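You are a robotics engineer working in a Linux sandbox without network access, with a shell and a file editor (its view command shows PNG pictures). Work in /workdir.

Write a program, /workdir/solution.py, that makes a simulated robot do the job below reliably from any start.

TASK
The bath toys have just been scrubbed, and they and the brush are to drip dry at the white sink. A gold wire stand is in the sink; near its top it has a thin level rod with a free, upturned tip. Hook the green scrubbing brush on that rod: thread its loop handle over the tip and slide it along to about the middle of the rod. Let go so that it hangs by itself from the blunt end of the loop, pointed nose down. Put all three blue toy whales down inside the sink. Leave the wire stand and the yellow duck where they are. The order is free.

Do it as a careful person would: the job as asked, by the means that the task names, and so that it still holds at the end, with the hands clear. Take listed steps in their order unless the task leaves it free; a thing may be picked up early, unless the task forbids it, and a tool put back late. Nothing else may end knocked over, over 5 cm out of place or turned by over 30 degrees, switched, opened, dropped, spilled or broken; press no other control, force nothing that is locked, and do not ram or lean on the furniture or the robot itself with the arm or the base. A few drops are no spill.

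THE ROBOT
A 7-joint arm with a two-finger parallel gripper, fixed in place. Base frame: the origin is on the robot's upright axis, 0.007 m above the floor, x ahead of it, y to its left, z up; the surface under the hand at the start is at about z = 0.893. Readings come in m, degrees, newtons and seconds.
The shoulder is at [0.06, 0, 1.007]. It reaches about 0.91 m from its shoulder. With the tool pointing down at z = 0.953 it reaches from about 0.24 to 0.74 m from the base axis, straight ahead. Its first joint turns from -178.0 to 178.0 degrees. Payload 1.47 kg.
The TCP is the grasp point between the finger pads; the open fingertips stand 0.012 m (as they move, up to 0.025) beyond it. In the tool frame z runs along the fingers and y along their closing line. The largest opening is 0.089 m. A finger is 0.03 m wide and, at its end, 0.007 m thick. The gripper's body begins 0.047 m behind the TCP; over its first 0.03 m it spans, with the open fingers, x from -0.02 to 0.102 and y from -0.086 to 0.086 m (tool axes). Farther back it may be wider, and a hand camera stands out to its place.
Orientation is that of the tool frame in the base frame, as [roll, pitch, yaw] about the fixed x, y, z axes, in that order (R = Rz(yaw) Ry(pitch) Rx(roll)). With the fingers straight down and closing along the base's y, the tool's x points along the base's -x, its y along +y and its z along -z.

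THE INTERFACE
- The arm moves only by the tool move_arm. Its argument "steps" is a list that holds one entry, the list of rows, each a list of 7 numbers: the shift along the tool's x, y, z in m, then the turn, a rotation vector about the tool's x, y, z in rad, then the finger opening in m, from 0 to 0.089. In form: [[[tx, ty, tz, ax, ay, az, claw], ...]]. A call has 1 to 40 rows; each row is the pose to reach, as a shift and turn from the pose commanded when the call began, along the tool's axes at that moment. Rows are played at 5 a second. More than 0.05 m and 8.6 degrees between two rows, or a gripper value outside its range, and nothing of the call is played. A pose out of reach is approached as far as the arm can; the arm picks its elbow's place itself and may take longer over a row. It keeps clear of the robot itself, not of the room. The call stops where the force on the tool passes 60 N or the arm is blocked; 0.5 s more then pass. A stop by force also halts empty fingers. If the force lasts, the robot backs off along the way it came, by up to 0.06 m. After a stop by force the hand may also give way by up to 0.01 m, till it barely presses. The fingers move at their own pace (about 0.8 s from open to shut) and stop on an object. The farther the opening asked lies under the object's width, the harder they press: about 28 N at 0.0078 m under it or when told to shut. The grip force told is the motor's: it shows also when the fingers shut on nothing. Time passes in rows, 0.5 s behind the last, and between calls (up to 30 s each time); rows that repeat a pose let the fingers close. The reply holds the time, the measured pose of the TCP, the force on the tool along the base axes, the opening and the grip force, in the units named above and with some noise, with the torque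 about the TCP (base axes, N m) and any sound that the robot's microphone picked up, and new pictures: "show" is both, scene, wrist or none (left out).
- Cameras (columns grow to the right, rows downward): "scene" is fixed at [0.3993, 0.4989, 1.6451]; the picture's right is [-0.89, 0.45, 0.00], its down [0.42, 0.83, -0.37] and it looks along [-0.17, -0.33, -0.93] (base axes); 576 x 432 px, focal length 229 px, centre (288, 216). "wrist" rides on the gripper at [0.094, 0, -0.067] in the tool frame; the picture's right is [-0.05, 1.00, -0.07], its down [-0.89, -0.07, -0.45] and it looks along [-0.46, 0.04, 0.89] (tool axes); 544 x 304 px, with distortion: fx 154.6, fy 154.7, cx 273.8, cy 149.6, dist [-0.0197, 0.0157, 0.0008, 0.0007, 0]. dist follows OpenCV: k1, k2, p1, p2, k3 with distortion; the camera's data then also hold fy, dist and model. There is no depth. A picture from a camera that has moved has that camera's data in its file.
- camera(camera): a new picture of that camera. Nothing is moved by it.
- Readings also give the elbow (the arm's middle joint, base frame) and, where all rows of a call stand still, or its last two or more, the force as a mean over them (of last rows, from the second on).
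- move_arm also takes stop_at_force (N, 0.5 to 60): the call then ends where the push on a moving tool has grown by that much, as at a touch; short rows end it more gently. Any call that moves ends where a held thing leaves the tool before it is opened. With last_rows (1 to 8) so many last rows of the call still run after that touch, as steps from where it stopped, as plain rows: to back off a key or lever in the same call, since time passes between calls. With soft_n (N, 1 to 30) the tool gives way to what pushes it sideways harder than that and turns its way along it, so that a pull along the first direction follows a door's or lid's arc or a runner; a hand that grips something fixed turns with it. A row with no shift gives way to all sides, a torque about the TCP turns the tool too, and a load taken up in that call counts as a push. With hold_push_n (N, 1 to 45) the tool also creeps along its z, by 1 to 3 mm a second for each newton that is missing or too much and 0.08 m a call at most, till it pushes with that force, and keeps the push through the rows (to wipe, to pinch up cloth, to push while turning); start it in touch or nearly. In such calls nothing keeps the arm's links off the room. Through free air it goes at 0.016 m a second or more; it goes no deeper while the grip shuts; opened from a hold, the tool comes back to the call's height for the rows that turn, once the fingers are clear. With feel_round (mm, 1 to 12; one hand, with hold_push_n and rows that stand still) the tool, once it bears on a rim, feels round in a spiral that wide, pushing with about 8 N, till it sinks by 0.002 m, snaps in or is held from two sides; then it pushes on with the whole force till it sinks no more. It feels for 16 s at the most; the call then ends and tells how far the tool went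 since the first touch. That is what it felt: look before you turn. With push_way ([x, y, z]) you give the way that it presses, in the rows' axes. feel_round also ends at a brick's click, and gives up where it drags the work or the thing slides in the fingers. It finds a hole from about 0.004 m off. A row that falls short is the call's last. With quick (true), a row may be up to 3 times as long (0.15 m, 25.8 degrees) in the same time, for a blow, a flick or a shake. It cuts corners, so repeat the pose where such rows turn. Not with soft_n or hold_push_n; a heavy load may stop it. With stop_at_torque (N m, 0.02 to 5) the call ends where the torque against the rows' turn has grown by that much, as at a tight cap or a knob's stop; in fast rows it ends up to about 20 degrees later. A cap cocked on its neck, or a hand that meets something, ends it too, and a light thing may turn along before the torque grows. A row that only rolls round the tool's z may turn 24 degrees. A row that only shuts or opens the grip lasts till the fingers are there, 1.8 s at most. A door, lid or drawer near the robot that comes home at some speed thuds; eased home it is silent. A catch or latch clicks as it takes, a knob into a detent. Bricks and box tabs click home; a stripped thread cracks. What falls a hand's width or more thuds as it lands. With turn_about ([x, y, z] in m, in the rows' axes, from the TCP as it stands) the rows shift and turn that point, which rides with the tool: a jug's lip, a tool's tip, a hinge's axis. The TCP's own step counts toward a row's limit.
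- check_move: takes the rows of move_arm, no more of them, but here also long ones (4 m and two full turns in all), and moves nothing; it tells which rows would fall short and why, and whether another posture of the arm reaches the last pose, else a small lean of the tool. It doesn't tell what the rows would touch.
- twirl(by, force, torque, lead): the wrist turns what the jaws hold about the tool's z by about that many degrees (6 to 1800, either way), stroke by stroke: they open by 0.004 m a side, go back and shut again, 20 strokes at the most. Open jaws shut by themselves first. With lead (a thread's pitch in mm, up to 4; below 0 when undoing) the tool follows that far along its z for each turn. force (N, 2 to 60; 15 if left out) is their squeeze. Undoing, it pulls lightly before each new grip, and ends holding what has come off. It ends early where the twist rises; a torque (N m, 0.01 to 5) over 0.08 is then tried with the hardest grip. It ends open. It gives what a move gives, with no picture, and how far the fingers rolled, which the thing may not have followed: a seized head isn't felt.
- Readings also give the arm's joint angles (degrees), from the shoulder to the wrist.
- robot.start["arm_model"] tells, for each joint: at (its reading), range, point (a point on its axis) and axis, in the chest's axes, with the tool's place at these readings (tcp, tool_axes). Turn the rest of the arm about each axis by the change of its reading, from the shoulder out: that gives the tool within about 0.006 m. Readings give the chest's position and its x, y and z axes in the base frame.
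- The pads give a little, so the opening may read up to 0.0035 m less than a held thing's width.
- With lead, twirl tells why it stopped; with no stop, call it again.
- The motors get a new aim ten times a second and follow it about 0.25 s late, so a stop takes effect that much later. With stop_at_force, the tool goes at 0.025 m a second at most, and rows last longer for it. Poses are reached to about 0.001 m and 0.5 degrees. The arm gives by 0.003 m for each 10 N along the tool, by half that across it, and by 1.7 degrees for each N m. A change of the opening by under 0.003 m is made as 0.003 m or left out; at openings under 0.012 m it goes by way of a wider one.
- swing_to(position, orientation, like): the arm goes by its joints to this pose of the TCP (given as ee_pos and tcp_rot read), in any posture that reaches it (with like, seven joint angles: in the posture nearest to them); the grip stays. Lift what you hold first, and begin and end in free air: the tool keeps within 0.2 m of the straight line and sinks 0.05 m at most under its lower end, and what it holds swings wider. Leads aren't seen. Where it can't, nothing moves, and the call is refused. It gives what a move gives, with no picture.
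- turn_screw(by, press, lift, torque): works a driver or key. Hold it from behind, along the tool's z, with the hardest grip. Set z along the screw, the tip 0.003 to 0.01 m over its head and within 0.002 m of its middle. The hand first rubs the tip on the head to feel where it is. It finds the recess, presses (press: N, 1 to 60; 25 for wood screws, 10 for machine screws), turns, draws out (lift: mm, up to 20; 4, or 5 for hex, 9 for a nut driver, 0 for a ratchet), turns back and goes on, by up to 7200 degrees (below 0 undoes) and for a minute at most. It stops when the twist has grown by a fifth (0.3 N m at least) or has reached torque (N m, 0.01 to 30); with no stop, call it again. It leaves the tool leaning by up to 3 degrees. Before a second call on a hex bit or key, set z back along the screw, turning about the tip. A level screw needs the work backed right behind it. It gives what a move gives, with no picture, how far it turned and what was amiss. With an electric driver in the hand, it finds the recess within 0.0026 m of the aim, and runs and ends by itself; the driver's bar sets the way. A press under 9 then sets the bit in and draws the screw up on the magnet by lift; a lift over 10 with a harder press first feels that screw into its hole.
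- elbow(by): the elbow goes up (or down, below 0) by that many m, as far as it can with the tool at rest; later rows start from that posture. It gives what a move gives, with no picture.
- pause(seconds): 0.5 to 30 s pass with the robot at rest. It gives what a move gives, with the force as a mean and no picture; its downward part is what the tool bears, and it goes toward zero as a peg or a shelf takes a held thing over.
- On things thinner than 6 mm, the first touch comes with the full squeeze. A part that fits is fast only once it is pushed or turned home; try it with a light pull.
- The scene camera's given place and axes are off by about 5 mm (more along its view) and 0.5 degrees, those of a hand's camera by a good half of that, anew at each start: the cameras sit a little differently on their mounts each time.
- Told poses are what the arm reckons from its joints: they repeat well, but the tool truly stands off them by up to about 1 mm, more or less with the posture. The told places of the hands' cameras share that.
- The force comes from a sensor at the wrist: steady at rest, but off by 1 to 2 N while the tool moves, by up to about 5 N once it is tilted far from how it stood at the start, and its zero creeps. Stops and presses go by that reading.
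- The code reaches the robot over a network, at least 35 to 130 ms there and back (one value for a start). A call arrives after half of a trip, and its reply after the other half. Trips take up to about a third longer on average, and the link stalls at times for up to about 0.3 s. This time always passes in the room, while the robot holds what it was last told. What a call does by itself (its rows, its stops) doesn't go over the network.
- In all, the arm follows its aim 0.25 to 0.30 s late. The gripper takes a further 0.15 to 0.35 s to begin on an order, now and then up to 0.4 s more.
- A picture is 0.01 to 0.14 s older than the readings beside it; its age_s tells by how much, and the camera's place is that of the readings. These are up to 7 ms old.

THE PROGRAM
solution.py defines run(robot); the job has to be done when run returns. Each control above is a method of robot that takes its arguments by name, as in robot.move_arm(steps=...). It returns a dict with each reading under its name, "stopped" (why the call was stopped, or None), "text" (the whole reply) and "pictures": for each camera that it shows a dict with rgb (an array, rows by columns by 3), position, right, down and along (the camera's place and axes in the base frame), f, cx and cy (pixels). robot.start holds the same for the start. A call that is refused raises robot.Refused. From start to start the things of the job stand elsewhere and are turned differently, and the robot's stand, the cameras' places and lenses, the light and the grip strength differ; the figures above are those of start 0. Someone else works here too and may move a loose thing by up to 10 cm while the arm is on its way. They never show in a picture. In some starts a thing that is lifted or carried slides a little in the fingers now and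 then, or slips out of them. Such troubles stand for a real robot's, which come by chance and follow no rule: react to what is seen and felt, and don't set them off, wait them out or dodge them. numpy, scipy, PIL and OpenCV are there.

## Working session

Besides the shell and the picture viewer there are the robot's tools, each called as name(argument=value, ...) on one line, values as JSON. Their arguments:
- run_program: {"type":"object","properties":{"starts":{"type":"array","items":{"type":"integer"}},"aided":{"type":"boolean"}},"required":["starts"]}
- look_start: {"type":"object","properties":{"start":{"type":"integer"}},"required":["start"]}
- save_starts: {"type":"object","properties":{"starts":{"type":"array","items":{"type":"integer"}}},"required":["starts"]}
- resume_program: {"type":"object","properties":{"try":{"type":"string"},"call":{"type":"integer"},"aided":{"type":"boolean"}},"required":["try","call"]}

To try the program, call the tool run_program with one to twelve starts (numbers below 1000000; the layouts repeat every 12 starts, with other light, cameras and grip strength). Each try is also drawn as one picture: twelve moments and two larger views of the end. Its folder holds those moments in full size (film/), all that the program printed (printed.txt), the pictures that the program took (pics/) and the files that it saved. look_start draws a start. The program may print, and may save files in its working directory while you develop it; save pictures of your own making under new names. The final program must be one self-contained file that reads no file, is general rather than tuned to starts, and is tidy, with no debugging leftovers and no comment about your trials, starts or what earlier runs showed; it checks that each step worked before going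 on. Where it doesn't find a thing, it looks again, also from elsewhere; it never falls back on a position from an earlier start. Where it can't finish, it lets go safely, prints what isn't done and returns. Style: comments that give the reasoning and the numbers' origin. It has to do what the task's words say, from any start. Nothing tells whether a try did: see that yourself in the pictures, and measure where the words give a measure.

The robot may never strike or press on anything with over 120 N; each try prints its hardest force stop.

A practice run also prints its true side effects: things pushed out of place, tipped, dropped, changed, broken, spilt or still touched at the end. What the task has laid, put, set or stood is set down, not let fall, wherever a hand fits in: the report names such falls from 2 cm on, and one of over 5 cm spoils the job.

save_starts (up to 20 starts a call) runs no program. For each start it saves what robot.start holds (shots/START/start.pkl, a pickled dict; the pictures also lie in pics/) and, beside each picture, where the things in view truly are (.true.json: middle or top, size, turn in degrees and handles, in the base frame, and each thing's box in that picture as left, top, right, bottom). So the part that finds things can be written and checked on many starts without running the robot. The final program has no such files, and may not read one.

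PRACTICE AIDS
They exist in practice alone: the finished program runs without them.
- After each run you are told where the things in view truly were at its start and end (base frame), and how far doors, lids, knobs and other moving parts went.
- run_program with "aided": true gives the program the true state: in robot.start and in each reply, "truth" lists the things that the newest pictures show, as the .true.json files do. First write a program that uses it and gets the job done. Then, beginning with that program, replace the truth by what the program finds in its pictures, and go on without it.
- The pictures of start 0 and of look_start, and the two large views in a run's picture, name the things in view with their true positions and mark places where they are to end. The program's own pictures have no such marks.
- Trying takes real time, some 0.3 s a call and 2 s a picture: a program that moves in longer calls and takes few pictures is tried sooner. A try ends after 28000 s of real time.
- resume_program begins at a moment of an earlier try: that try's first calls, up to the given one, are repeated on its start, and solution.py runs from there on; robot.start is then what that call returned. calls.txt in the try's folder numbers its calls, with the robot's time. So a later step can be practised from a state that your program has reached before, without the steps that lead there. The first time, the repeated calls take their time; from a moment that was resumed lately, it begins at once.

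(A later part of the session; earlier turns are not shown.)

```bash
cd /workdir && cat dev/parts/10_geometry.py dev/parts/12_shapes.py dev/parts/20_pictures.py dev/parts/30_room.py
```

```text
# ---------------------------------------------------------------- geometry

def turn(axis, angle):
    """Rotation matrix (or matrices) about a coordinate axis."""
    return Rotation.from_rotvec(np.multiply.outer(angle, np.eye(3)["xyz".index(axis)])).as_matrix()


def unit(v):
    return v / np.linalg.norm(v, axis=-1, keepdims=True)


def along_line(corners, step):
    """Points about `step` apart on the line through the corners (of any dimension)."""
    corners = np.asarray(corners, float)
    way = np.r_[0, np.cumsum(np.linalg.norm(np.diff(corners[:, :3], axis=0), axis=1))]
    at = np.linspace(0, way[-1], int(np.ceil(way[-1] / step)) + 1)
    return np.column_stack([np.interp(at, way, column) for column in corners.T])


class Pose:
    """A frame, or a batch of frames: origin p and axes R (columns) in the parent frame."""

    def __init__(self, p=(0, 0, 0), R=np.eye(3)):
        self.p, self.R = np.array(p, float), np.array(R, float)

    def __call__(self, points):
        if self.R.ndim == 2:
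            return np.asarray(points, float) @ self.R.T + self.p
        return np.einsum("...ij,...j", self.R, points) + self.p

    def __matmul__(self, other):
        return Pose(self(other.p), self.R @ other.R)

    def __getitem__(self, index):
        return Pose(self.p[index] if self.p.ndim > 1 else self.p, self.R[index] if self.R.ndim > 2 else self.R)

    @property
    def inv(self):
        back = Pose(R=np.swapaxes(self.R, -1, -2))
        return Pose(back(-self.p), back.R)

    def nudged(self, shift, rotvec=(0, 0, 0)):
        """This frame shifted and turned about its own origin, along the parent's axes."""
        return Pose(self.p + shift, Rotation.from_rotvec(rotvec).as_matrix() @ self.R)

    def near(self, other, distance, angle):
        return (np.linalg.norm(self.p - other.p) < distance
                and Rotation.from_matrix(self.R.T @ other.R).magnitude() < angle)


def heading(pose):
    return np.arctan2(pose.R[1, 0], pose.R[0, 0])
# ---------------------------------------------------------------- the things
# Solids are unions of balls: rows of (x, y, z, radius).

def chain(step, *corners):
    return along_line(corners, step)


def mirrored(balls):
    return np.vstack([balls, balls * [1, -1, 1, 1]])


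def placed(pose, balls, scale=1.0):
    return np.column_stack([pose(balls[:, :3] * scale), balls[:, 3] * scale])


def depth_below(R, balls):
    """How far the solid reaches below its origin when it is turned so."""
    return np.max(balls[:, 3] - R[..., 2, :] @ balls[:, :3].T, axis=-1)


# Whale frame: the origin is the middle of the egg-shaped body, x points to the tail.
WHALE_REST = 0.020  # height of that origin over what the whale stands on
WHALE = np.vstack([
    chain(0.0035, (-0.014, 0, 0, 0.0165), (-0.007, 0, 0, 0.021), (0, 0, 0, 0.0222),
          (0.007, 0, 0, 0.021), (0.014, 0, 0, 0.0165)),
    chain(0.004, (0.025, 0, 0.004, 0.009), (0.035, 0, 0.014, 0.006), (0.038, 0, 0.022, 0.005)),
    chain(0.004, (0.039, -0.009, 0.025, 0.0045), (0.039, 0.009, 0.025, 0.0045)),
    mirrored(np.array([[-0.003, 0.02, -0.006, 0.0055]])),
])
FLUKES = np.array([0.039, 0, 0.025])

# Brush frame: the origin is under its middle, at the bristles' ends; x points to the nose.
# Only the green parts are modelled. The loop's hole spans x -0.056..0.044, z 0.037..0.068.
BRUSH_OUTLINE = [(-0.0755, 0.012), (-0.069, 0.018), (0.041, 0.0255), (0.053, 0.022), (0.066, 0.012),
                 (0.076, 0)]
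BRUSH = np.vstack(
    [chain(0.007, *[(x, y * part, 0.0315, 0.0055) for x, y in BRUSH_OUTLINE])
     for part in np.linspace(-1, 1, 7)]
    + [mirrored(chain(0.006, *[(x, 0.0045, z, 0.008) for x, z in [
        (-0.064, 0.04), (-0.064, 0.064), (-0.054, 0.075), (0.034, 0.076), (0.048, 0.066), (0.055, 0.04)]]))])
BRISTLES = mirrored(chain(0.014, (-0.066, 0.01, 0.015, 0.016), (0.04, 0.017, 0.015, 0.016),
                          (0.066, 0, 0.015, 0.016)))
BAR = np.array([0.003, 0, 0.076])  # the middle of the loop's bar
LOOP_END = -0.0525  # x of the rod's axis when the blunt end rests on it
LOOP_MIDDLE = -0.022  # and while it is threaded, which leaves 14 mm over the upturned tip

# Stand frame: the origin is the middle of the rod, x runs from its tip to its root.
ROD_HEIGHT, ROD_TIP = 0.185, np.array([-0.068, 0, 0.016])
HEXAGON = [(0.078 * np.sin(a), 0.078 * np.cos(a) - 0.02, -0.201) for a in np.arange(7) * 60 * DEG]
STAND_WIRES = [
    [(-0.058, 0, 0), (0.071, 0, 0)],
    [(0.073, 0, 0), (0.073, 0, 0.030)],
    [(0.073, 0, 0.030), (0.035, -0.088, 0.030)],
    [(0.035, -0.088, 0.030), (-0.035, -0.088, 0.030)],
    *[[(x, -0.088, -0.201), (x, -0.088, 0.076)] for x in (-0.035, 0.035)],
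    *[[(x, -0.088, 0.076), (0, -0.088, 0.113)] for x in (-0.035, 0.035)],
    *zip(HEXAGON, HEXAGON[1:]),
]
# As an obstacle, the basket under the hexagon is a stack of hexagons.
STAND = np.vstack([chain(0.007, (*a, 0.003), (*b, 0.003)) for a, b in STAND_WIRES + [(ROD_TIP, (-0.058, 0, 0))]]
                  + [chain(0.013, *[(x, y, z, 0.003) for x, y, _ in HEXAGON]) for z in np.arange(-0.53, -0.21, 0.02)])
BASKET = chain(0.03, (0, -0.02, -0.24, 0.08), (0, -0.02, -0.535, 0.08))

# The arm's links, from their outlines in the scene camera. A row names two joints (0 to 6), then
# a ball's offset from the first (along its axis, along the other's, and across both) and its radius.
LINKS = np.array(
    [(2, 3, ahead, aside, 0, 0.052) for ahead, aside in ((-0.11, 0), (-0.06, 0.02))]
    + [(3, 4, ahead, 0, 0, 0.05) for ahead in (0.03, -0.015, -0.06)]
    + [(4, 3, ahead, aside, 0, 0.044) for ahead, aside in (
        (-0.3, -0.06), (-0.26, -0.05), (-0.23, -0.03), (-0.22, 0), (-0.185, 0), (-0.15, 0))]
    + [(4, 5, ahead, aside, 0, 0.037 if aside < -0.04 else 0.041) for ahead, aside in (
        (-0.115, -0.022), (-0.075, -0.044), (-0.038, -0.05), (0, -0.05), (0, -0.015), (0, 0.02))]
    + [(6, 5, ahead, 0, across, 0.042) for ahead, across in ((-0.1, -0.035), (-0.1, 0), (-0.06, 0), (-0.02, 0))])
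WIDE_OPEN = 0.089
LEVERS = np.array([0.7, 0.7, 0.5, 0.5, 0.3, 0.3, 0.12])  # about how far each joint swings the hand
STRAIGHT_ELBOW = 31 * DEG  # the arm is at full stretch where the fourth joint reads 23 degrees
# The robot's own column and its camera mast, in the base frame.
PEDESTAL = np.vstack([chain(0.04, (0.06, 0, 0.7, 0.065), (0.06, 0, 1.0, 0.075)),
                      chain(0.02, (-0.105, 0.174, 0.7, 0.025), (-0.105, 0.174, 1.5, 0.025)),
                      (-0.067, 0.156, 1.536, 0.08)])
# ---------------------------------------------------------------- pictures

def fingertip(opening):
    """How far the fingertips stand beyond the TCP: 12 mm when open, 25 mm when shut."""
    return np.interp(opening, [0.03, 0.05, 0.07, 0.089], [0.025, 0.023, 0.019, 0.012])


class View:
    """A wrist picture freed of lens distortion, with the hand's own parts masked out."""

    def __init__(self, picture, tool, opening, mount, white):
        f = picture["f"]
        self.K = np.array([[f, 0, picture["cx"]], [0, picture.get("fy", f), picture["cy"]], [0, 0, 1]])
        self.size = picture["rgb"].shape[1::-1]
        maps = cv2.initUndistortRectifyMap(self.K, np.array(picture.get("dist", np.zeros(5)), float),
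                                           None, self.K, self.size, cv2.CV_32FC1)
        rgb = np.ascontiguousarray(picture["rgb"], np.uint8)
        self.rgb = cv2.remap(rgb, *maps, cv2.INTER_CUBIC, borderMode=cv2.BORDER_REPLICATE)
        self.told = Pose(picture["position"],
                         np.column_stack([picture[k] for k in ("right", "down", "along")]))
        self.tool = tool
        self.calibrate(mount, white)
        self.valid = cv2.remap(np.ones(rgb.shape[:2], np.uint8), *maps, cv2.INTER_NEAREST)
        self.valid[[0, -1]] = self.valid[:, [0, -1]] = 0
        self._mask_hand(opening)

    def calibrate(self, mount, white):
        """Take on the camera's offset from its told place and the colour that white has in it."""
        self.pose, self.white = self.told @ mount, white
        self._masks, self._outlines = {}, {}

    def _mask_hand(self, opening):
        # Each part is the hull of rectangles (half depth, y from, y to, z), 2 mm oversize.
        y, z = opening / 2 - 0.002, fingertip(opening) + 0.002
        pad = [(0.017, y, y + 0.012, z), (0.017, y, y + 0.018, z - 0.055)]
        link = [(0.017, y, y + 0.02, z - 0.04), (0.019, y / 2, y + 0.046, -0.045)]
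        body = [(0.04, 0, 0.045, -0.046), (0.04, 0, 0.07, -0.055)]
        for part in (pad, link, body):
            for side in (-1, 1):
                corners = [(sign * x, side * edge, depth) for x, near, far, depth in part
                           for sign in (-1, 1) for edge in (near, far)]
                outline = cv2.convexHull(self.project(self.tool(corners)).astype(np.int32))
                cv2.fillConvexPoly(self.valid, outline, 0)

    def project(self, points):
        """Pixel (column, row) of base-frame points; what is behind the camera lands far outside."""
        c = self.pose.inv(points)
        return c[..., :2] / np.maximum(c[..., 2:], 1e-3) * self.K[[0, 1], [0, 1]] + self.K[:2, 2]

    def rays(self, pixels):
        """Unit directions, in the base frame, through these pixels."""
        flat = (np.asarray(pixels, float) - self.K[:2, 2]) / self.K[[0, 1], [0, 1]]
        return unit(np.concatenate([flat, np.ones_like(flat[..., :1])], axis=-1)) @ self.pose.R.T

    def sample(self, image, pixels):
        """The image at a 2-D array of pixels, and whether the room is seen there."""
        pixels = np.clip(pixels, -9, 9999).astype(np.float32)
        return (cv2.remap(image, pixels, None, cv2.INTER_LINEAR),
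                cv2.remap(self.valid, pixels, None, cv2.INTER_NEAREST) > 0)

    def mask(self, colour):
        """Where the picture is "blue" or "green", by ratios of the channels, which shade leaves alone."""
        if colour not in self._masks:
            rgb = cv2.GaussianBlur(self.rgb.astype(np.float32), (0, 0), 0.6)
            cast = np.clip((255 - rgb.min(axis=2, keepdims=True)) / 30, 0, 1)  # glare has no cast
            red, green, blue = np.log(rgb / self.white ** cast + 10).transpose(2, 0, 1)
            # The limits lie half way from wood and sink (0) to the palest whale and to the brush,
            # which is paler where it gleams.
            if colour == "blue":
                coloured = (blue - red > 0.11) & (blue - green > -0.15)
            else:
                coloured = green - np.maximum(red, blue) > np.interp(rgb[..., 1], (150, 210), (0.17, 0.06))
            self._masks[colour] = np.uint8(255) * coloured
        return self._masks[colour]

    def outline(self, colour):
        """The colour's edges, but for where hand or frame cut it: rows (origin, ray, outward way)."""
        if colour not in self._outlines:
            inside, seen = self.mask(colour) > 0, self.valid > 0
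            down = np.argwhere((inside[1:] != inside[:-1]) & seen[1:] & seen[:-1]) + [0.5, 0]
            right = np.argwhere((inside[:, 1:] != inside[:, :-1]) & seen[:, 1:] & seen[:, :-1]) + [0, 0.5]
            edges = np.vstack([down, right])
            rise = np.gradient(cv2.GaussianBlur(inside.astype(np.float32), (0, 0), 1.2))
            inward = np.column_stack([ndimage.map_coordinates(r, edges.T, order=1) for r in rise]) + 1e-6
            rays = self.rays(edges[:, ::-1])
            outward = unit(rays - self.rays((edges + inward)[:, ::-1]))
            self._outlines[colour] = np.stack([np.broadcast_to(self.pose.p, rays.shape), rays, outward], axis=1)
        return self._outlines[colour]


def calibrate_mount(views):
    """The camera's offset from its told place, from features that two pictures share.

    The two rays to one feature have to meet; the offset that makes them do so is kept
    near zero by the told tolerance (3 mm, 0.3 degrees).
    """
    sift, matcher = cv2.SIFT_create(contrastThreshold=0.02), cv2.BFMatcher()
    found = [sift.detectAndCompute(cv2.cvtColor(v.rgb, cv2.COLOR_RGB2GRAY),
                                   cv2.erode(v.valid, np.ones((9, 9)))) for v in views]
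    pairs = []
    for i, (points_a, words_a) in enumerate(found):
        for j, (points_b, words_b) in enumerate(found[:i]):
            a, b = views[i], views[j]
            if min(len(points_a), len(points_b)) < 2 or not 0.05 < np.linalg.norm(a.pose.p - b.pose.p) < 0.4:
                continue
            good = [m for m, n in matcher.knnMatch(words_a, words_b, k=2) if m.distance < 0.7 * n.distance]
            if good:
                pairs.append((a.told, a.rays([points_a[m.queryIdx].pt for m in good]) @ a.pose.R,
                              b.told, b.rays([points_b[m.trainIdx].pt for m in good]) @ b.pose.R))

    def mount(x):
        return Pose().nudged(0.003 * x[:3], 0.3 * DEG * x[3:])

    def misses(x):
        out = [x]
        for a, rays_a, b, rays_b in pairs:
            a, b = a @ mount(x), b @ mount(x)
            rays_a, rays_b, base = rays_a @ a.R.T, rays_b @ b.R.T, unit(b.p - a.p)
            miss = np.sum(unit(np.cross(base, rays_a)) * rays_b, axis=1) / 0.003  # half a pixel
            out.append(0.5 * miss / np.sqrt(1 + miss ** 2 / 9))  # a wrong match counts little
        return np.concatenate(out)

    return mount(least_squares(misses, np.zeros(6), max_nfev=30).x)
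# ---------------------------------------------------------------- the room

def find_room(views, height):
    """The room frame, from the straight edges of the counters and of the sink's rim."""
    cell = 0.01
    ticks = np.arange(-1.5, 1.5, cell)
    grid = np.stack(np.meshgrid(ticks, ticks, [height], indexing="ij"), axis=-1)[:, :, 0]
    samples = [v.sample(cv2.GaussianBlur(v.rgb, (0, 0), 1), v.project(grid)) for v in views]
    count = sum(seen.astype(np.float32) for _, seen in samples)
    plan = sum(np.log(rgb + np.float32(20)) * seen[..., None] for rgb, seen in samples)
    plan /= np.where(count > 0, count, np.nan)[..., None]

    # Try every heading and place on this plan view. An edge scores by its mean colour step,
    # in which grain and tiles cancel out.
    best, middle = (-1, None), len(ticks) // 2
    for yaw in np.arange(-70, 70.1, 1.0):
        spin = cv2.getRotationMatrix2D((middle, middle), -yaw, 1)
        turned = cv2.warpAffine(plan, spin, plan.shape[:2], borderValue=(np.nan,) * 3)
        steps = [np.nan_to_num(np.gradient(turned, axis=k)) for k in (0, 1)]
        score = 0
        for a, b in np.array(ROOM_EDGES)[:, :, :2] / cell:
            span = np.maximum(np.abs(b - a), 2).astype(int)
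            step = np.linalg.norm(cv2.blur(steps[np.argmin(span)], tuple(span[::-1])), axis=2)
            score = score + np.roll(np.sqrt(step), -np.round((a + b) / 2).astype(int), (0, 1))
        score = score * np.outer((ticks > 0.45) & (ticks < 1.0), np.abs(ticks) < 0.9)  # within reach
        i, j = np.unravel_index(np.argmax(score), score.shape)
        if score[i, j] > best[0]:
            best = score[i, j], Pose(R=turn("z", yaw * DEG)) @ Pose((ticks[i], ticks[j], height))
    return best[1]


def fit_lines(views, images, pose, lines, response, reaches, level=False):
    """Shift an upright frame (if `level`, at its height) and turn it about z until its lines lie on the pictures'.

    `response` rates colour profiles taken across a line; each round searches that many pixels
    of `reaches` to either side. Returns the frame and the share of the lines found in place.
    """
    dots = [along_line(line, 0.012)[1:-1] for line in lines]
    ahead = np.concatenate([d + 0.001 * unit(np.subtract(b, a)) for d, (a, b) in zip(dots, lines)])
    dots = np.concatenate(dots)
    share, shift = 0.0, np.array([0.01, 0.01, 0 if level else 0.01])
    for reach in reaches:
        offsets = np.arange(-reach - 5, reach + 5.1, 0.5)
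        found = []
        for view, image in zip(views, images):
            pixels = view.project(pose(dots))
            across = unit(view.project(pose(ahead)) - pixels + 1e-9)[:, ::-1] * [1, -1]
            profile, seen = view.sample(image, pixels[:, None] + offsets[:, None] * across[:, None])
            rating = response(profile.astype(np.float32))
            rating = rating * (np.abs(offsets) <= reach) * (1 - 0.4 * (offsets / reach) ** 2)
            keep = seen.all(axis=1) & (rating.max(axis=1) > 0)
            hits = pixels + offsets[rating.argmax(axis=1), None] * across
            found.append((view, dots[keep], hits[keep], across[keep]))

        def misses(x):
            moved = pose.nudged(shift * x[:3], 0.05 * x[3] * UP)
            return np.concatenate([np.sum((view.project(moved(d)) - hits) * across, axis=1)
                                   for view, d, hits, across in found] + [0.5 * x])

        fit = least_squares(misses, np.zeros(4), loss="cauchy", f_scale=max(0.7, reach / 4))
        pose = pose.nudged(shift * fit.x[:3], 0.05 * fit.x[3] * UP)
        share = np.sum(np.abs(fit.fun[:-4]) < 1) / max(len(fit.fun) - 4, 30)
    return pose, share


def edge_response(profile):
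    return np.linalg.norm(ndimage.gaussian_filter1d(np.log(profile + 20), 1.5, axis=1, order=1), axis=2)


def refine_room(views, room):
    """The best of several fits, as the rim's and the counter's edges run close beside each other."""
    guesses = [room @ Pose((0, y, z)) for y in (-0.012, 0, 0.012) for z in (-0.012, 0, 0.012)]
    fits = [fit_lines(views, [v.rgb for v in views], guess, ROOM_EDGES, edge_response, reaches)
            for guess, reaches in [(room, (8, 5, 3, 3))] + [(guess, (4, 3, 2)) for guess in guesses]]
    return max(fits, key=lambda fit: fit[1])


def level_grid(xs, ys, z, cell):
    """Points of a level rectangle, as a 2-D array of points."""
    return np.stack(np.meshgrid(np.arange(*xs, cell), np.arange(*ys, cell), [z], indexing="ij"), axis=-1)[:, :, 0]


def find_white(views, room):
    """The camera's colour cast, read off the white sink."""
    floor = room(level_grid((-0.2, 0.1), (-0.2, 0.2), SINK_FLOOR, 0.02))
    samples = [v.sample(v.rgb, v.project(floor)) for v in views if abs(room.inv(v.pose.p)[1]) < 0.4]
    colours = np.concatenate([rgb[seen] for rgb, seen in samples] + [[[128] * 3]]) + 1.0
    colours = colours[colours.max(axis=1) < 250]
    return np.median(colours / colours.mean(axis=1, keepdims=True), axis=0).astype(np.float32)
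```

```bash
cd /workdir && cat dev/parts/40_things.py dev/parts/42_stand.py dev/parts/44_clutter.py dev/parts/50_arm.py
```

```text
# ---------------------------------------------------------------- finding whales and brush

class Kind(NamedTuple):
    name: str
    colour: str
    balls: np.ndarray  # the parts that have this colour
    bulk: np.ndarray  # all of it, coarsely
    reach: float  # from the origin to the farthest part
    middle: np.ndarray
    rests: list  # the ways it can lie, upright first: its roll in degrees and the height of its middle
    shadow: float  # width of the shade round its foot
    size_spread: float
    grip_widths: tuple  # what the fingers may read on it
    opening: float  # leaves 13 mm or more on either side


class Thing:
    """A thing as it was seen: pose, size factor, and how well its outline matched (0 to 1)."""

    def __init__(self, kind, pose, scale=1.0, match=0.0):
        self.kind, self.pose, self.scale, self.match = kind, pose, scale, match

    @property
    def balls(self):
        return placed(self.pose, self.kind.balls, self.scale)


WHALES = Kind("whale", "blue", WHALE, WHALE[::2], reach=0.052,
              middle=np.zeros(3), rests=[(0, WHALE_REST)] + [(roll, 0.022) for roll in (-115, -57, 57, 115)],
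              shadow=0.014, size_spread=0.08, grip_widths=(0.015, 0.056), opening=0.076)
BRUSHES = Kind("brush", "green", BRUSH, np.vstack([BRISTLES, BRUSH[::9]]), reach=0.1,
               middle=0.04 * UP, rests=[(0, 0.04)],
               shadow=0.028, size_spread=0.005, grip_widths=(0.018, 0.032), opening=0.06)
# The leeway of a thing's shift and turn: on a level top, on the rod, and (in tool axes) in the fingers.
STANDING = np.array([0.05, 0.05, 0.002, 0.01, 0.01, 2.0])
TOPPLED = np.array([0.05, 0.05, 0.003, 0.2, 0.2, 2.0])
HANGING = np.array([0.004, 0.03, 0.01, 0.2, 0.2, 0.05])
GRIPPED = np.array([0.004, 0.0015, 0.004, 0.006, 0.12, 0.006])
# From near by the things match by 0.8 or more, and a sponge or a tub of their colour by 0.6 at most.
GOOD, FAIR = 0.72, 0.55


def nearest_balls(origins, rays, balls):
    """For each ray: by how much it misses the solid (below 0: a hit), and the ball it is nearest."""
    middle = balls[:, :3].mean(axis=0)
    centres, origins = (balls[:, :3] - middle).astype(np.float32), origins - middle
    feet = (origins - np.sum(origins * rays, axis=1, keepdims=True) * rays).astype(np.float32)
    square = (np.sum(centres ** 2, axis=1) + np.sum(feet ** 2, axis=1)[:, None]
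              - 2 * feet @ centres.T - (rays.astype(np.float32) @ centres.T) ** 2)
    gaps = np.sqrt(np.abs(square)) - balls[:, 3].astype(np.float32)
    return gaps.min(axis=1), gaps.argmin(axis=1)


def fit_outline(views, thing, leeway, pivot=None, resize=False):
    """Move and size the thing until the rays along its colour's edge graze it.

    `leeway` says how far it is expected to shift along and turn about the axes of the frame
    `pivot`, or its own.
    """
    pivot = pivot or thing.pose
    edges = np.concatenate([v.outline(thing.kind.colour) for v in views])
    aside = np.linalg.norm(np.cross(thing.pose.p - edges[:, 0], edges[:, 1]), axis=1)
    edges = edges[aside < thing.kind.reach + 0.02]
    origins, rays, outward = edges[::len(edges) // 600 + 1].transpose(1, 0, 2)
    prior = np.diag(1 / np.r_[leeway, thing.kind.size_spread if resize else 1e-4] ** 2)
    x = np.zeros(7)
    fitted = Thing(thing.kind, thing.pose, thing.scale)
    for blur in np.geomspace(0.012, 0.001, 12):  # edges farther off than this count little
        balls = fitted.balls
        gap, index = nearest_balls(origins, rays, balls)
        centre, radius = balls[index, :3], balls[index, 3]
        depth = np.sum((centre - origins) * rays, axis=1)
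        out, lever = unit(origins + depth[:, None] * rays - centre), centre - fitted.pose.p
        slope = np.column_stack([out @ pivot.R, np.cross(centre - pivot(x[:3]), out) @ pivot.R,
                                 np.sum(out * lever, axis=1) + radius])
        noise = 0.001 + np.abs(depth) / views[0].K[0, 0]  # the model's error and one pixel
        weight = 0.1 / noise ** 2 / (1 + (gap / (blur + noise)) ** 2) ** 2  # ten neighbours err alike
        weight *= np.sum(out * outward, axis=1) > 0.2  # a neighbour's edge faces the other way
        x += np.linalg.solve(slope.T * weight @ slope + prior, slope.T @ (weight * gap) - prior @ x)
        x[6] = np.clip(x[6], -0.16, 0.12)  # sizes differ by some percent only
        fitted = Thing(thing.kind, pivot @ Pose().nudged(x[:3], x[3:6]) @ pivot.inv @ thing.pose,
                       thing.scale * np.exp(x[6]))
    fitted.match = overlap(views, fitted)
    return fitted


def overlap(views, thing):
    """Intersection over union of the thing's outline and the colour around it."""
    balls, shares, weights = thing.balls, [], []
    box = np.stack(np.meshgrid(*[(-1, 1)] * 3), axis=-1).reshape(-1, 1, 3)
    around = (balls[::3, :3] + box * (0.6 * balls[::3, 3:] + 0.008)).reshape(-1, 3)
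    for view in views:
        pixels = view.project(around)
        low, high = np.maximum(pixels.min(axis=0), 0), np.minimum(pixels.max(axis=0), view.size)
        if np.any(high - low < 8) or view.pose.inv(thing.pose.p)[2] < 0.02:
            continue
        grid = np.stack(np.meshgrid(*np.linspace(low, high, 28).T), axis=-1)
        colour, seen = view.sample(view.mask(thing.kind.colour), grid)
        gap, _ = nearest_balls(view.pose.p[None], view.rays(grid[seen]), balls)
        inside, colour = gap < 0.0005, (colour[seen] > 127) & (gap < 0.012)
        if inside.sum() > 40:
            shares.append(np.sum(inside & colour) / np.sum(inside | colour))
            weights.append(np.sqrt(inside.sum() * np.prod(high - low)))
    return np.average(shares, weights=weights) if shares else 0.0


def colour_votes(views, colour, points):
    """The share of the views that see this colour at each point of a 2-D array."""
    samples = [v.sample(v.mask(colour), v.project(points)) for v in views]
    return sum(mask / 255 * seen for mask, seen in samples) / (sum(seen for _, seen in samples) + 0.2)


def fit_resting(views, thing, resize=False):
    leeway = STANDING if thing.pose.R[2, 2] > 0.95 else TOPPLED
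    return fit_outline(views, thing, leeway, Pose(thing.pose.p), resize)


def find_at(views, kind, place):
    """The thing at about this place of a level surface, whichever way it points and on whichever side it lies."""
    fits = []
    for roll, rest in kind.rests:
        best = Thing(kind, Pose(place) @ Pose(-kind.middle))
        for turns in (8, 4):  # first from the rough place, then from the fitted one
            axes = turn("z", heading(best.pose) + np.arange(turns) * 2 * np.pi / turns) @ turn("x", roll * DEG)
            guesses = [Pose((*best.pose(kind.middle)[:2], place[2] + rest), R) @ Pose(-kind.middle) for R in axes]
            best = max((fit_resting(views, Thing(kind, guess), True) for guess in guesses), key=lambda t: t.match)
        fits.append(best)
    return max(fits, key=lambda t: t.match + 0.03 * (t is fits[0]))  # a freer fit matches a little better anyway


def matching(things, least):
    return [thing for thing in things if thing.match > least]


def find_things(views, kind, grid, most):
    """Things of this kind that stand on the level surface of `grid`, the best match first."""
    votes = colour_votes(views, kind.colour, grid + kind.rests[0][1] * UP)
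    cell = np.linalg.norm(grid[0, 1] - grid[0, 0])
    # A patch of the thing's size stands out from its surroundings; a wide one does not.
    patch = ndimage.gaussian_filter(votes, 0.3 * kind.reach / cell)
    patch -= 0.8 * ndimage.gaussian_filter(votes, kind.reach / cell)
    peaks = (patch == ndimage.maximum_filter(patch, int(kind.reach / cell))) & (patch > 0.12)
    found = [find_at(views, kind, place) for place in grid[peaks][np.argsort(-patch[peaks])][:most + 4]]
    distinct = []
    for thing in sorted(found, key=lambda t: -t.match):
        if all(np.linalg.norm(thing.pose.p - other.pose.p) > 0.03 for other in distinct):
            distinct.append(thing)
    return distinct
# ---------------------------------------------------------------- finding the wire stand

def wire_image(view):
    """How much each pixel looks like thin gold wire: less blue than what is on both sides of it."""
    red, _, blue = np.log(cv2.GaussianBlur(view.rgb.astype(np.float32), (0, 0), 0.6) + 20).transpose(2, 0, 1)
    gold = cv2.morphologyEx(red - 1.3 * blue, cv2.MORPH_TOPHAT, cv2.getStructuringElement(cv2.MORPH_ELLIPSE, (11, 11)))
    return np.maximum(gold - 0.05, 0)


def wire_response(profile):
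    return ndimage.gaussian_filter1d(profile, 2.0, axis=1) - 0.03


def find_stand(views, room):
    """The stand's frame: every place in the sink and every turn is tried against the wires seen."""
    cell, margin = 0.005, 24
    images = [np.minimum(cv2.dilate(wire_image(v), np.ones((3, 3))), 0.25) for v in views]
    dots = np.concatenate([along_line(wire, 0.015) for wire in STAND_WIRES]) + ROD_HEIGHT * UP
    grid = level_grid((-0.25 - margin * cell, 0.12 + margin * cell),
                      (-0.23 - margin * cell, 0.23 + margin * cell), 0, cell)
    layers = {}
    for z in np.unique(dots[:, 2]):
        points = room(grid + z * UP)
        samples = [v.sample(image, v.project(points)) for v, image in zip(views, images)]
        layers[z] = sum(wire * seen for wire, seen in samples) / (sum(seen for _, seen in samples) + 1)
    rows, columns = np.subtract(grid.shape[:2], 2 * margin)
    best = (-1, None)
    for R in turn("z", np.arange(0, 360, 4) * DEG):
        cells = np.round(dots @ R.T / cell).astype(int) + margin
        score = sum(layers[z][i:i + rows, j:j + columns] for z, (i, j, _) in zip(dots[:, 2], cells))
        i, j = np.unravel_index(np.argmax(score), score.shape)
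        if score[i, j] > best[0]:
            best = score[i, j], room @ Pose(grid[i + margin, j + margin] + ROD_HEIGHT * UP, R)
    return best[1]


def refine_stand(views, stand):
    """One view alone tells no depth, so then the stand keeps its height."""
    images = [wire_image(v) for v in views]
    return fit_lines(views, images, stand, STAND_WIRES, wire_response, (8, 5, 3, 3), level=len(views) == 1)


def on_rod(stand, along, x, swing=0.0):
    """The brush's pose so far along the rod, with the rod at this x in its loop.

    The nose points down and the loop away from the uprights. The brush leans by 14 degrees, which
    puts its centre of mass (at z = 0.035) under the rod, so that it does not swing when let go.
    """
    R = turn("z", swing) @ turn("x", 14 * DEG) @ np.array([[0, -1, 0], [0, 0, 1], [-1, 0, 0.0]])
    return stand @ Pose((along, 0, 0), R) @ Pose((-x, 0, -0.049))


def find_hanging(views, stand):
    """The brush as it would hang on the rod; its match tells whether it does."""
    guesses = [Thing(BRUSHES, on_rod(stand, along, LOOP_END)) for along in (-0.04, 0, 0.04)]
    return max((fit_outline(views, guess, HANGING) for guess in guesses), key=lambda t: t.match)
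# ---------------------------------------------------------------- whatever else stands about

def strangeness(rgb, seen):
    """0 where a plan picture has the colour of the plain surface about that place, 1 where not."""
    colour = np.log(rgb.astype(np.float32) + 20)
    tint = colour - colour.mean(axis=2, keepdims=True)
    off = np.abs(tint - np.median(tint[seen], axis=0)).max(axis=2)
    plain = seen & (off <= max(0.035, np.median(off[seen])))
    ground = np.median(colour[plain], axis=0)
    for width in (0, 41, 25, 19, 19):  # the ground colour follows light and glare ever more closely
        if width:
            weighted = np.dstack([colour * plain[..., None], plain]).astype(np.float32)
            weighted = cv2.blur(cv2.blur(weighted, (width, width)), (width, width))
            ground = (weighted[..., :3] + 0.01 * ground) / (weighted[..., 3:] + 0.01)
        spread, axes = np.linalg.eigh(np.cov((colour - ground)[plain].T))
        spread = np.sqrt(np.abs(spread) + np.array([0.007, 0.009, 0.04]) ** 2)
        distance = np.linalg.norm((colour - ground) @ (axes / spread).astype(np.float32), axis=2)
        smooth = cv2.blur(np.minimum(distance, 8), (3, 3))
        plain = seen & (smooth <= max(3, np.percentile(smooth[seen], 30)))
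    return cv2.morphologyEx(np.clip((distance - 3) / 2, 0, 1), cv2.MORPH_CLOSE, np.ones((3, 3)))


def carve_heights(views, room, plane, floor, known):
    """Heights over the floor, for the cells of a level grid: a visual hull.

    A point is filled where three in four of the views that see it see something strange there.
    The pictures are read through `plane`; what the `known` balls hide counts as not seen.
    """
    cell, plans = plane[0, 1, 1] - plane[0, 0, 1], []
    for view in views:
        eye = room.inv(view.pose.p)
        rgb, seen = view.sample(cv2.GaussianBlur(view.rgb, (0, 0), 0.7), view.project(room(plane)))
        seen &= np.linalg.norm(plane - eye, axis=2) < 2.5 * (eye[2] - plane[0, 0, 2])
        seen[seen] = nearest_balls(eye[None], unit(plane[seen] - eye), known)[0] > 0
        if seen.sum() > 2000:
            plans.append((eye, np.dstack([strangeness(rgb, seen) * seen, seen]).astype(np.float32)))
    levels, votes = np.arange(0.005, TALLEST, 0.005), []
    for level in levels:
        total = np.zeros(plane.shape[:2] + (2,))
        for eye, plan in plans:
            zoom = (eye[2] - plane[0, 0, 2]) / (eye[2] - floor - level)
            shift = (1 - zoom) * (eye - plane[0, 0])[1::-1] / cell
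            total += cv2.warpAffine(plan, np.column_stack([zoom * np.eye(2), shift]), plan.shape[1::-1],
                                    flags=cv2.INTER_LINEAR | cv2.WARP_INVERSE_MAP)
        votes.append((total[..., 0] - 0.75 * total[..., 1] + 0.02) / (total[..., 1] + 1))
    filled = np.cumsum(votes, axis=0)  # things stand on the floor: a column fills from below
    heights = np.where(filled.max(axis=0) > 0.1, levels[filled.argmax(axis=0)], 0)
    return ndimage.grey_opening(heights, 3)


def footprint(grid, balls, margin):
    """The cells of a level grid that lie under the balls or within the margin beside them."""
    cells = grid.reshape(-1, 3)
    return (nearest_balls(cells, UP[None], balls)[0] < margin).reshape(grid.shape[:2])


def counter_clutter(views, room, things):
    """Rows (x, y, top) in the room frame of what stands on the counter besides these things."""
    grid = level_grid((COUNTER_FRONT + 0.008, WALL - 0.015), (COUNTER_END + 0.008, 1.5), 0, 0.004)
    known = np.vstack([placed(room.inv, t.balls[::2]) for t in things] + [DRAIN])
    heights = carve_heights(views, room, grid, 0, known + [0, 0, 0, 0.004])
    for thing in things:
        heights[footprint(grid, placed(room.inv, thing.balls), thing.kind.shadow)] = 0
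    heights *= ndimage.binary_opening(heights > 0, np.ones((5, 5)))

    # A hull rises like a tent over a broad thing. A coloured patch that all views agree on at
    # the height of a sponge or a tub, and that is broader than any bottle, is such a thing's top.
    for colour, top in (("green", 0.032), ("blue", 0.05)):
        patches, _ = ndimage.label(ndimage.binary_closing(
            (colour_votes(views, colour, room(grid + top * UP)) > 0.6)
            & ~footprint(grid, known, 0.006), iterations=2))
        broad = (np.bincount(patches.ravel())[patches] * 0.004 ** 2 > 0.0045) & (patches > 0)
        if broad.any():
            away = ndimage.distance_transform_edt(~broad) * 0.004
            heights = np.where(away < 0.03, np.minimum(heights, top), heights)
            heights[away < 0.005] = top
    return np.dstack([grid[..., :2], heights])[heights > 0]


def sink_clutter(views, room, stand, things):
    """Rows (x, y, top) in the room frame of what stands in the sink besides the stand and these things."""
    grid = level_grid(SINK_X, (-SINK_SIDE, SINK_SIDE), RIM, 0.003)
    wires = np.vstack([STAND[STAND[:, 2] > -0.21], BASKET]) + [0, 0, 0, 0.007]
    known = np.vstack([placed(room.inv @ stand, wires), DRAIN]
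                      + [placed(room.inv @ t.pose, t.kind.bulk, t.scale) + [0, 0, 0, 0.01] for t in things])
    heights = carve_heights(views, room, grid, SINK_FLOOR, known)
    heights *= ndimage.binary_opening((heights > 0) & ~footprint(grid, known, 0.012), np.ones((6, 6)))
    return np.dstack([grid[..., :2], heights + SINK_FLOOR])[heights > 0]
# ---------------------------------------------------------------- the arm's model

class Arm:
    """Kinematics and bulk of arm and hand. Postures come in batches: rows of 7 joint angles."""

    def __init__(self, start, camera):
        model = start["arm_model"]
        chest = Pose(start["chest position"], np.transpose(start["chest axes"]))
        self.at = np.radians(model["at"])
        # Close to a joint's end the arm swings its elbow round to go on; 8 degrees keep it from that.
        self.low, self.high = (np.radians(model["range"]) + [8 * DEG, -8 * DEG]).T
        self.points = chest(np.vstack([model["point"], model["tcp"]]))
        self.axes = unit(np.array(model["axis"]) @ chest.R.T)
        self.tool = Rotation.from_matrix(chest.R @ np.transpose(model["tool_axes"])).as_matrix()
        self.shoulder, self.camera = self.points[0], camera

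    def forward(self, q):
        """The TCP, the tool's axes, and a point and the axis of every joint."""
        q = np.atleast_2d(q)
        R, place = np.tile(np.eye(3), (len(q), 1, 1)), self.shoulder
        points, axes = np.empty((2, len(q), 7, 3))
        for j, axis in enumerate(self.axes):
            points[:, j], axes[:, j] = place, R @ axis
            angle, cross = (q[:, j] - self.at[j])[:, None, None], np.cross(np.eye(3), axis)
            R = R @ (np.eye(3) + np.sin(angle) * cross + (1 - np.cos(angle)) * (cross @ cross))
            place = place + R @ (self.points[j + 1] - self.points[j])
        return place, R @ self.tool, points, axes

    def pose(self, q):
        p, R, _, _ = self.forward(q)
        return Pose(p[0], R[0])

    def solve(self, p, R, q, rounds=20):
        """The postures near `q` that bring the tool to these poses, and which of them get there."""
        q = np.array(np.atleast_2d(q), float)
        for _ in range(rounds):
            tcp, tool, points, axes = self.forward(q)
            miss = np.hstack([p - tcp, 0.3 * Rotation.from_matrix(R @ tool.transpose(0, 2, 1)).as_rotvec()])
            if np.abs(miss).max() < 1e-4:
                break
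            J = np.concatenate([np.cross(axes, tcp[:, None] - points), 0.3 * axes], axis=2)
            step = (J @ np.linalg.solve(J.transpose(0, 2, 1) @ J + 2e-4 * np.eye(6), miss[..., None]))[..., 0]
            step /= np.maximum(1, np.abs(step).max(axis=1, keepdims=True) / 0.4)
            q = np.clip(q + step, self.low, self.high)
            q[:, 3] = np.maximum(q[:, 3], STRAIGHT_ELBOW)
        return q, np.linalg.norm(miss, axis=1) < 0.001

    def seeds(self, tools, swivel):
        """Elbow-up postures that face these poses, the elbow swung aside by `swivel`."""
        bearing = np.arctan2(*(tools.p - self.shoulder).T[1::-1])
        q = np.radians([0, 0, 0, 100, 0, 80, 0]) + np.outer(bearing, [1, 0, 0, 0, 0, 0, 0])
        q += np.outer(swivel, [1, 0, -1, 0, 0, 0, 0])
        twist = self.forward(q)[1].transpose(0, 2, 1) @ tools.R
        q[:, 6] = np.arctan2(twist[:, 1, 0] - twist[:, 0, 1], twist[:, 0, 0] + twist[:, 1, 1])
        return q

    def hand(self, opening):
        """The balls of fingers, gripper body and camera, in the tool frame."""
        y, z = opening / 2, fingertip(opening)
        finger = [chain(0.012, (x, y + 0.0035, z - 0.005, 0.005), (x, y + 0.006, z - 0.038, 0.008))
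                  for x in (-0.01, 0, 0.01)]
        link = chain(0.018, (0, y + 0.009, z - 0.053, 0.015), (0, y + 0.024, -0.052, 0.02))
        body = [chain(0.03, (x, 0.033, -0.072, 0.027), (x, 0.02, -0.13, 0.029)) for x in (-0.013, 0.013)]
        camera = chain(0.025, (*self.camera((0, 0, -0.012)), 0.023), (0.04, 0, -0.13, 0.015))
        return np.vstack([mirrored(np.vstack(finger + [link] + body)), camera, (-0.048, 0, -0.115, 0.03)])

    def bulk(self, q, hand):
        """The balls of the arm's links and of `hand` in each posture: centres and radii."""
        tcp, tool, points, axes = self.forward(q)
        joint, other = LINKS[:, :2].astype(int).T
        ahead, aside, across = LINKS[:, 2:5].T[..., None]
        links = (points[:, joint] + ahead * axes[:, joint] + aside * axes[:, other]
                 + across * np.cross(axes[:, joint], axes[:, other]))
        carried = tcp[:, None] + hand[:, :3] @ tool.transpose(0, 2, 1)
        return np.concatenate([links, carried], axis=1), np.r_[LINKS[:, 5], hand[:, 3]]
```

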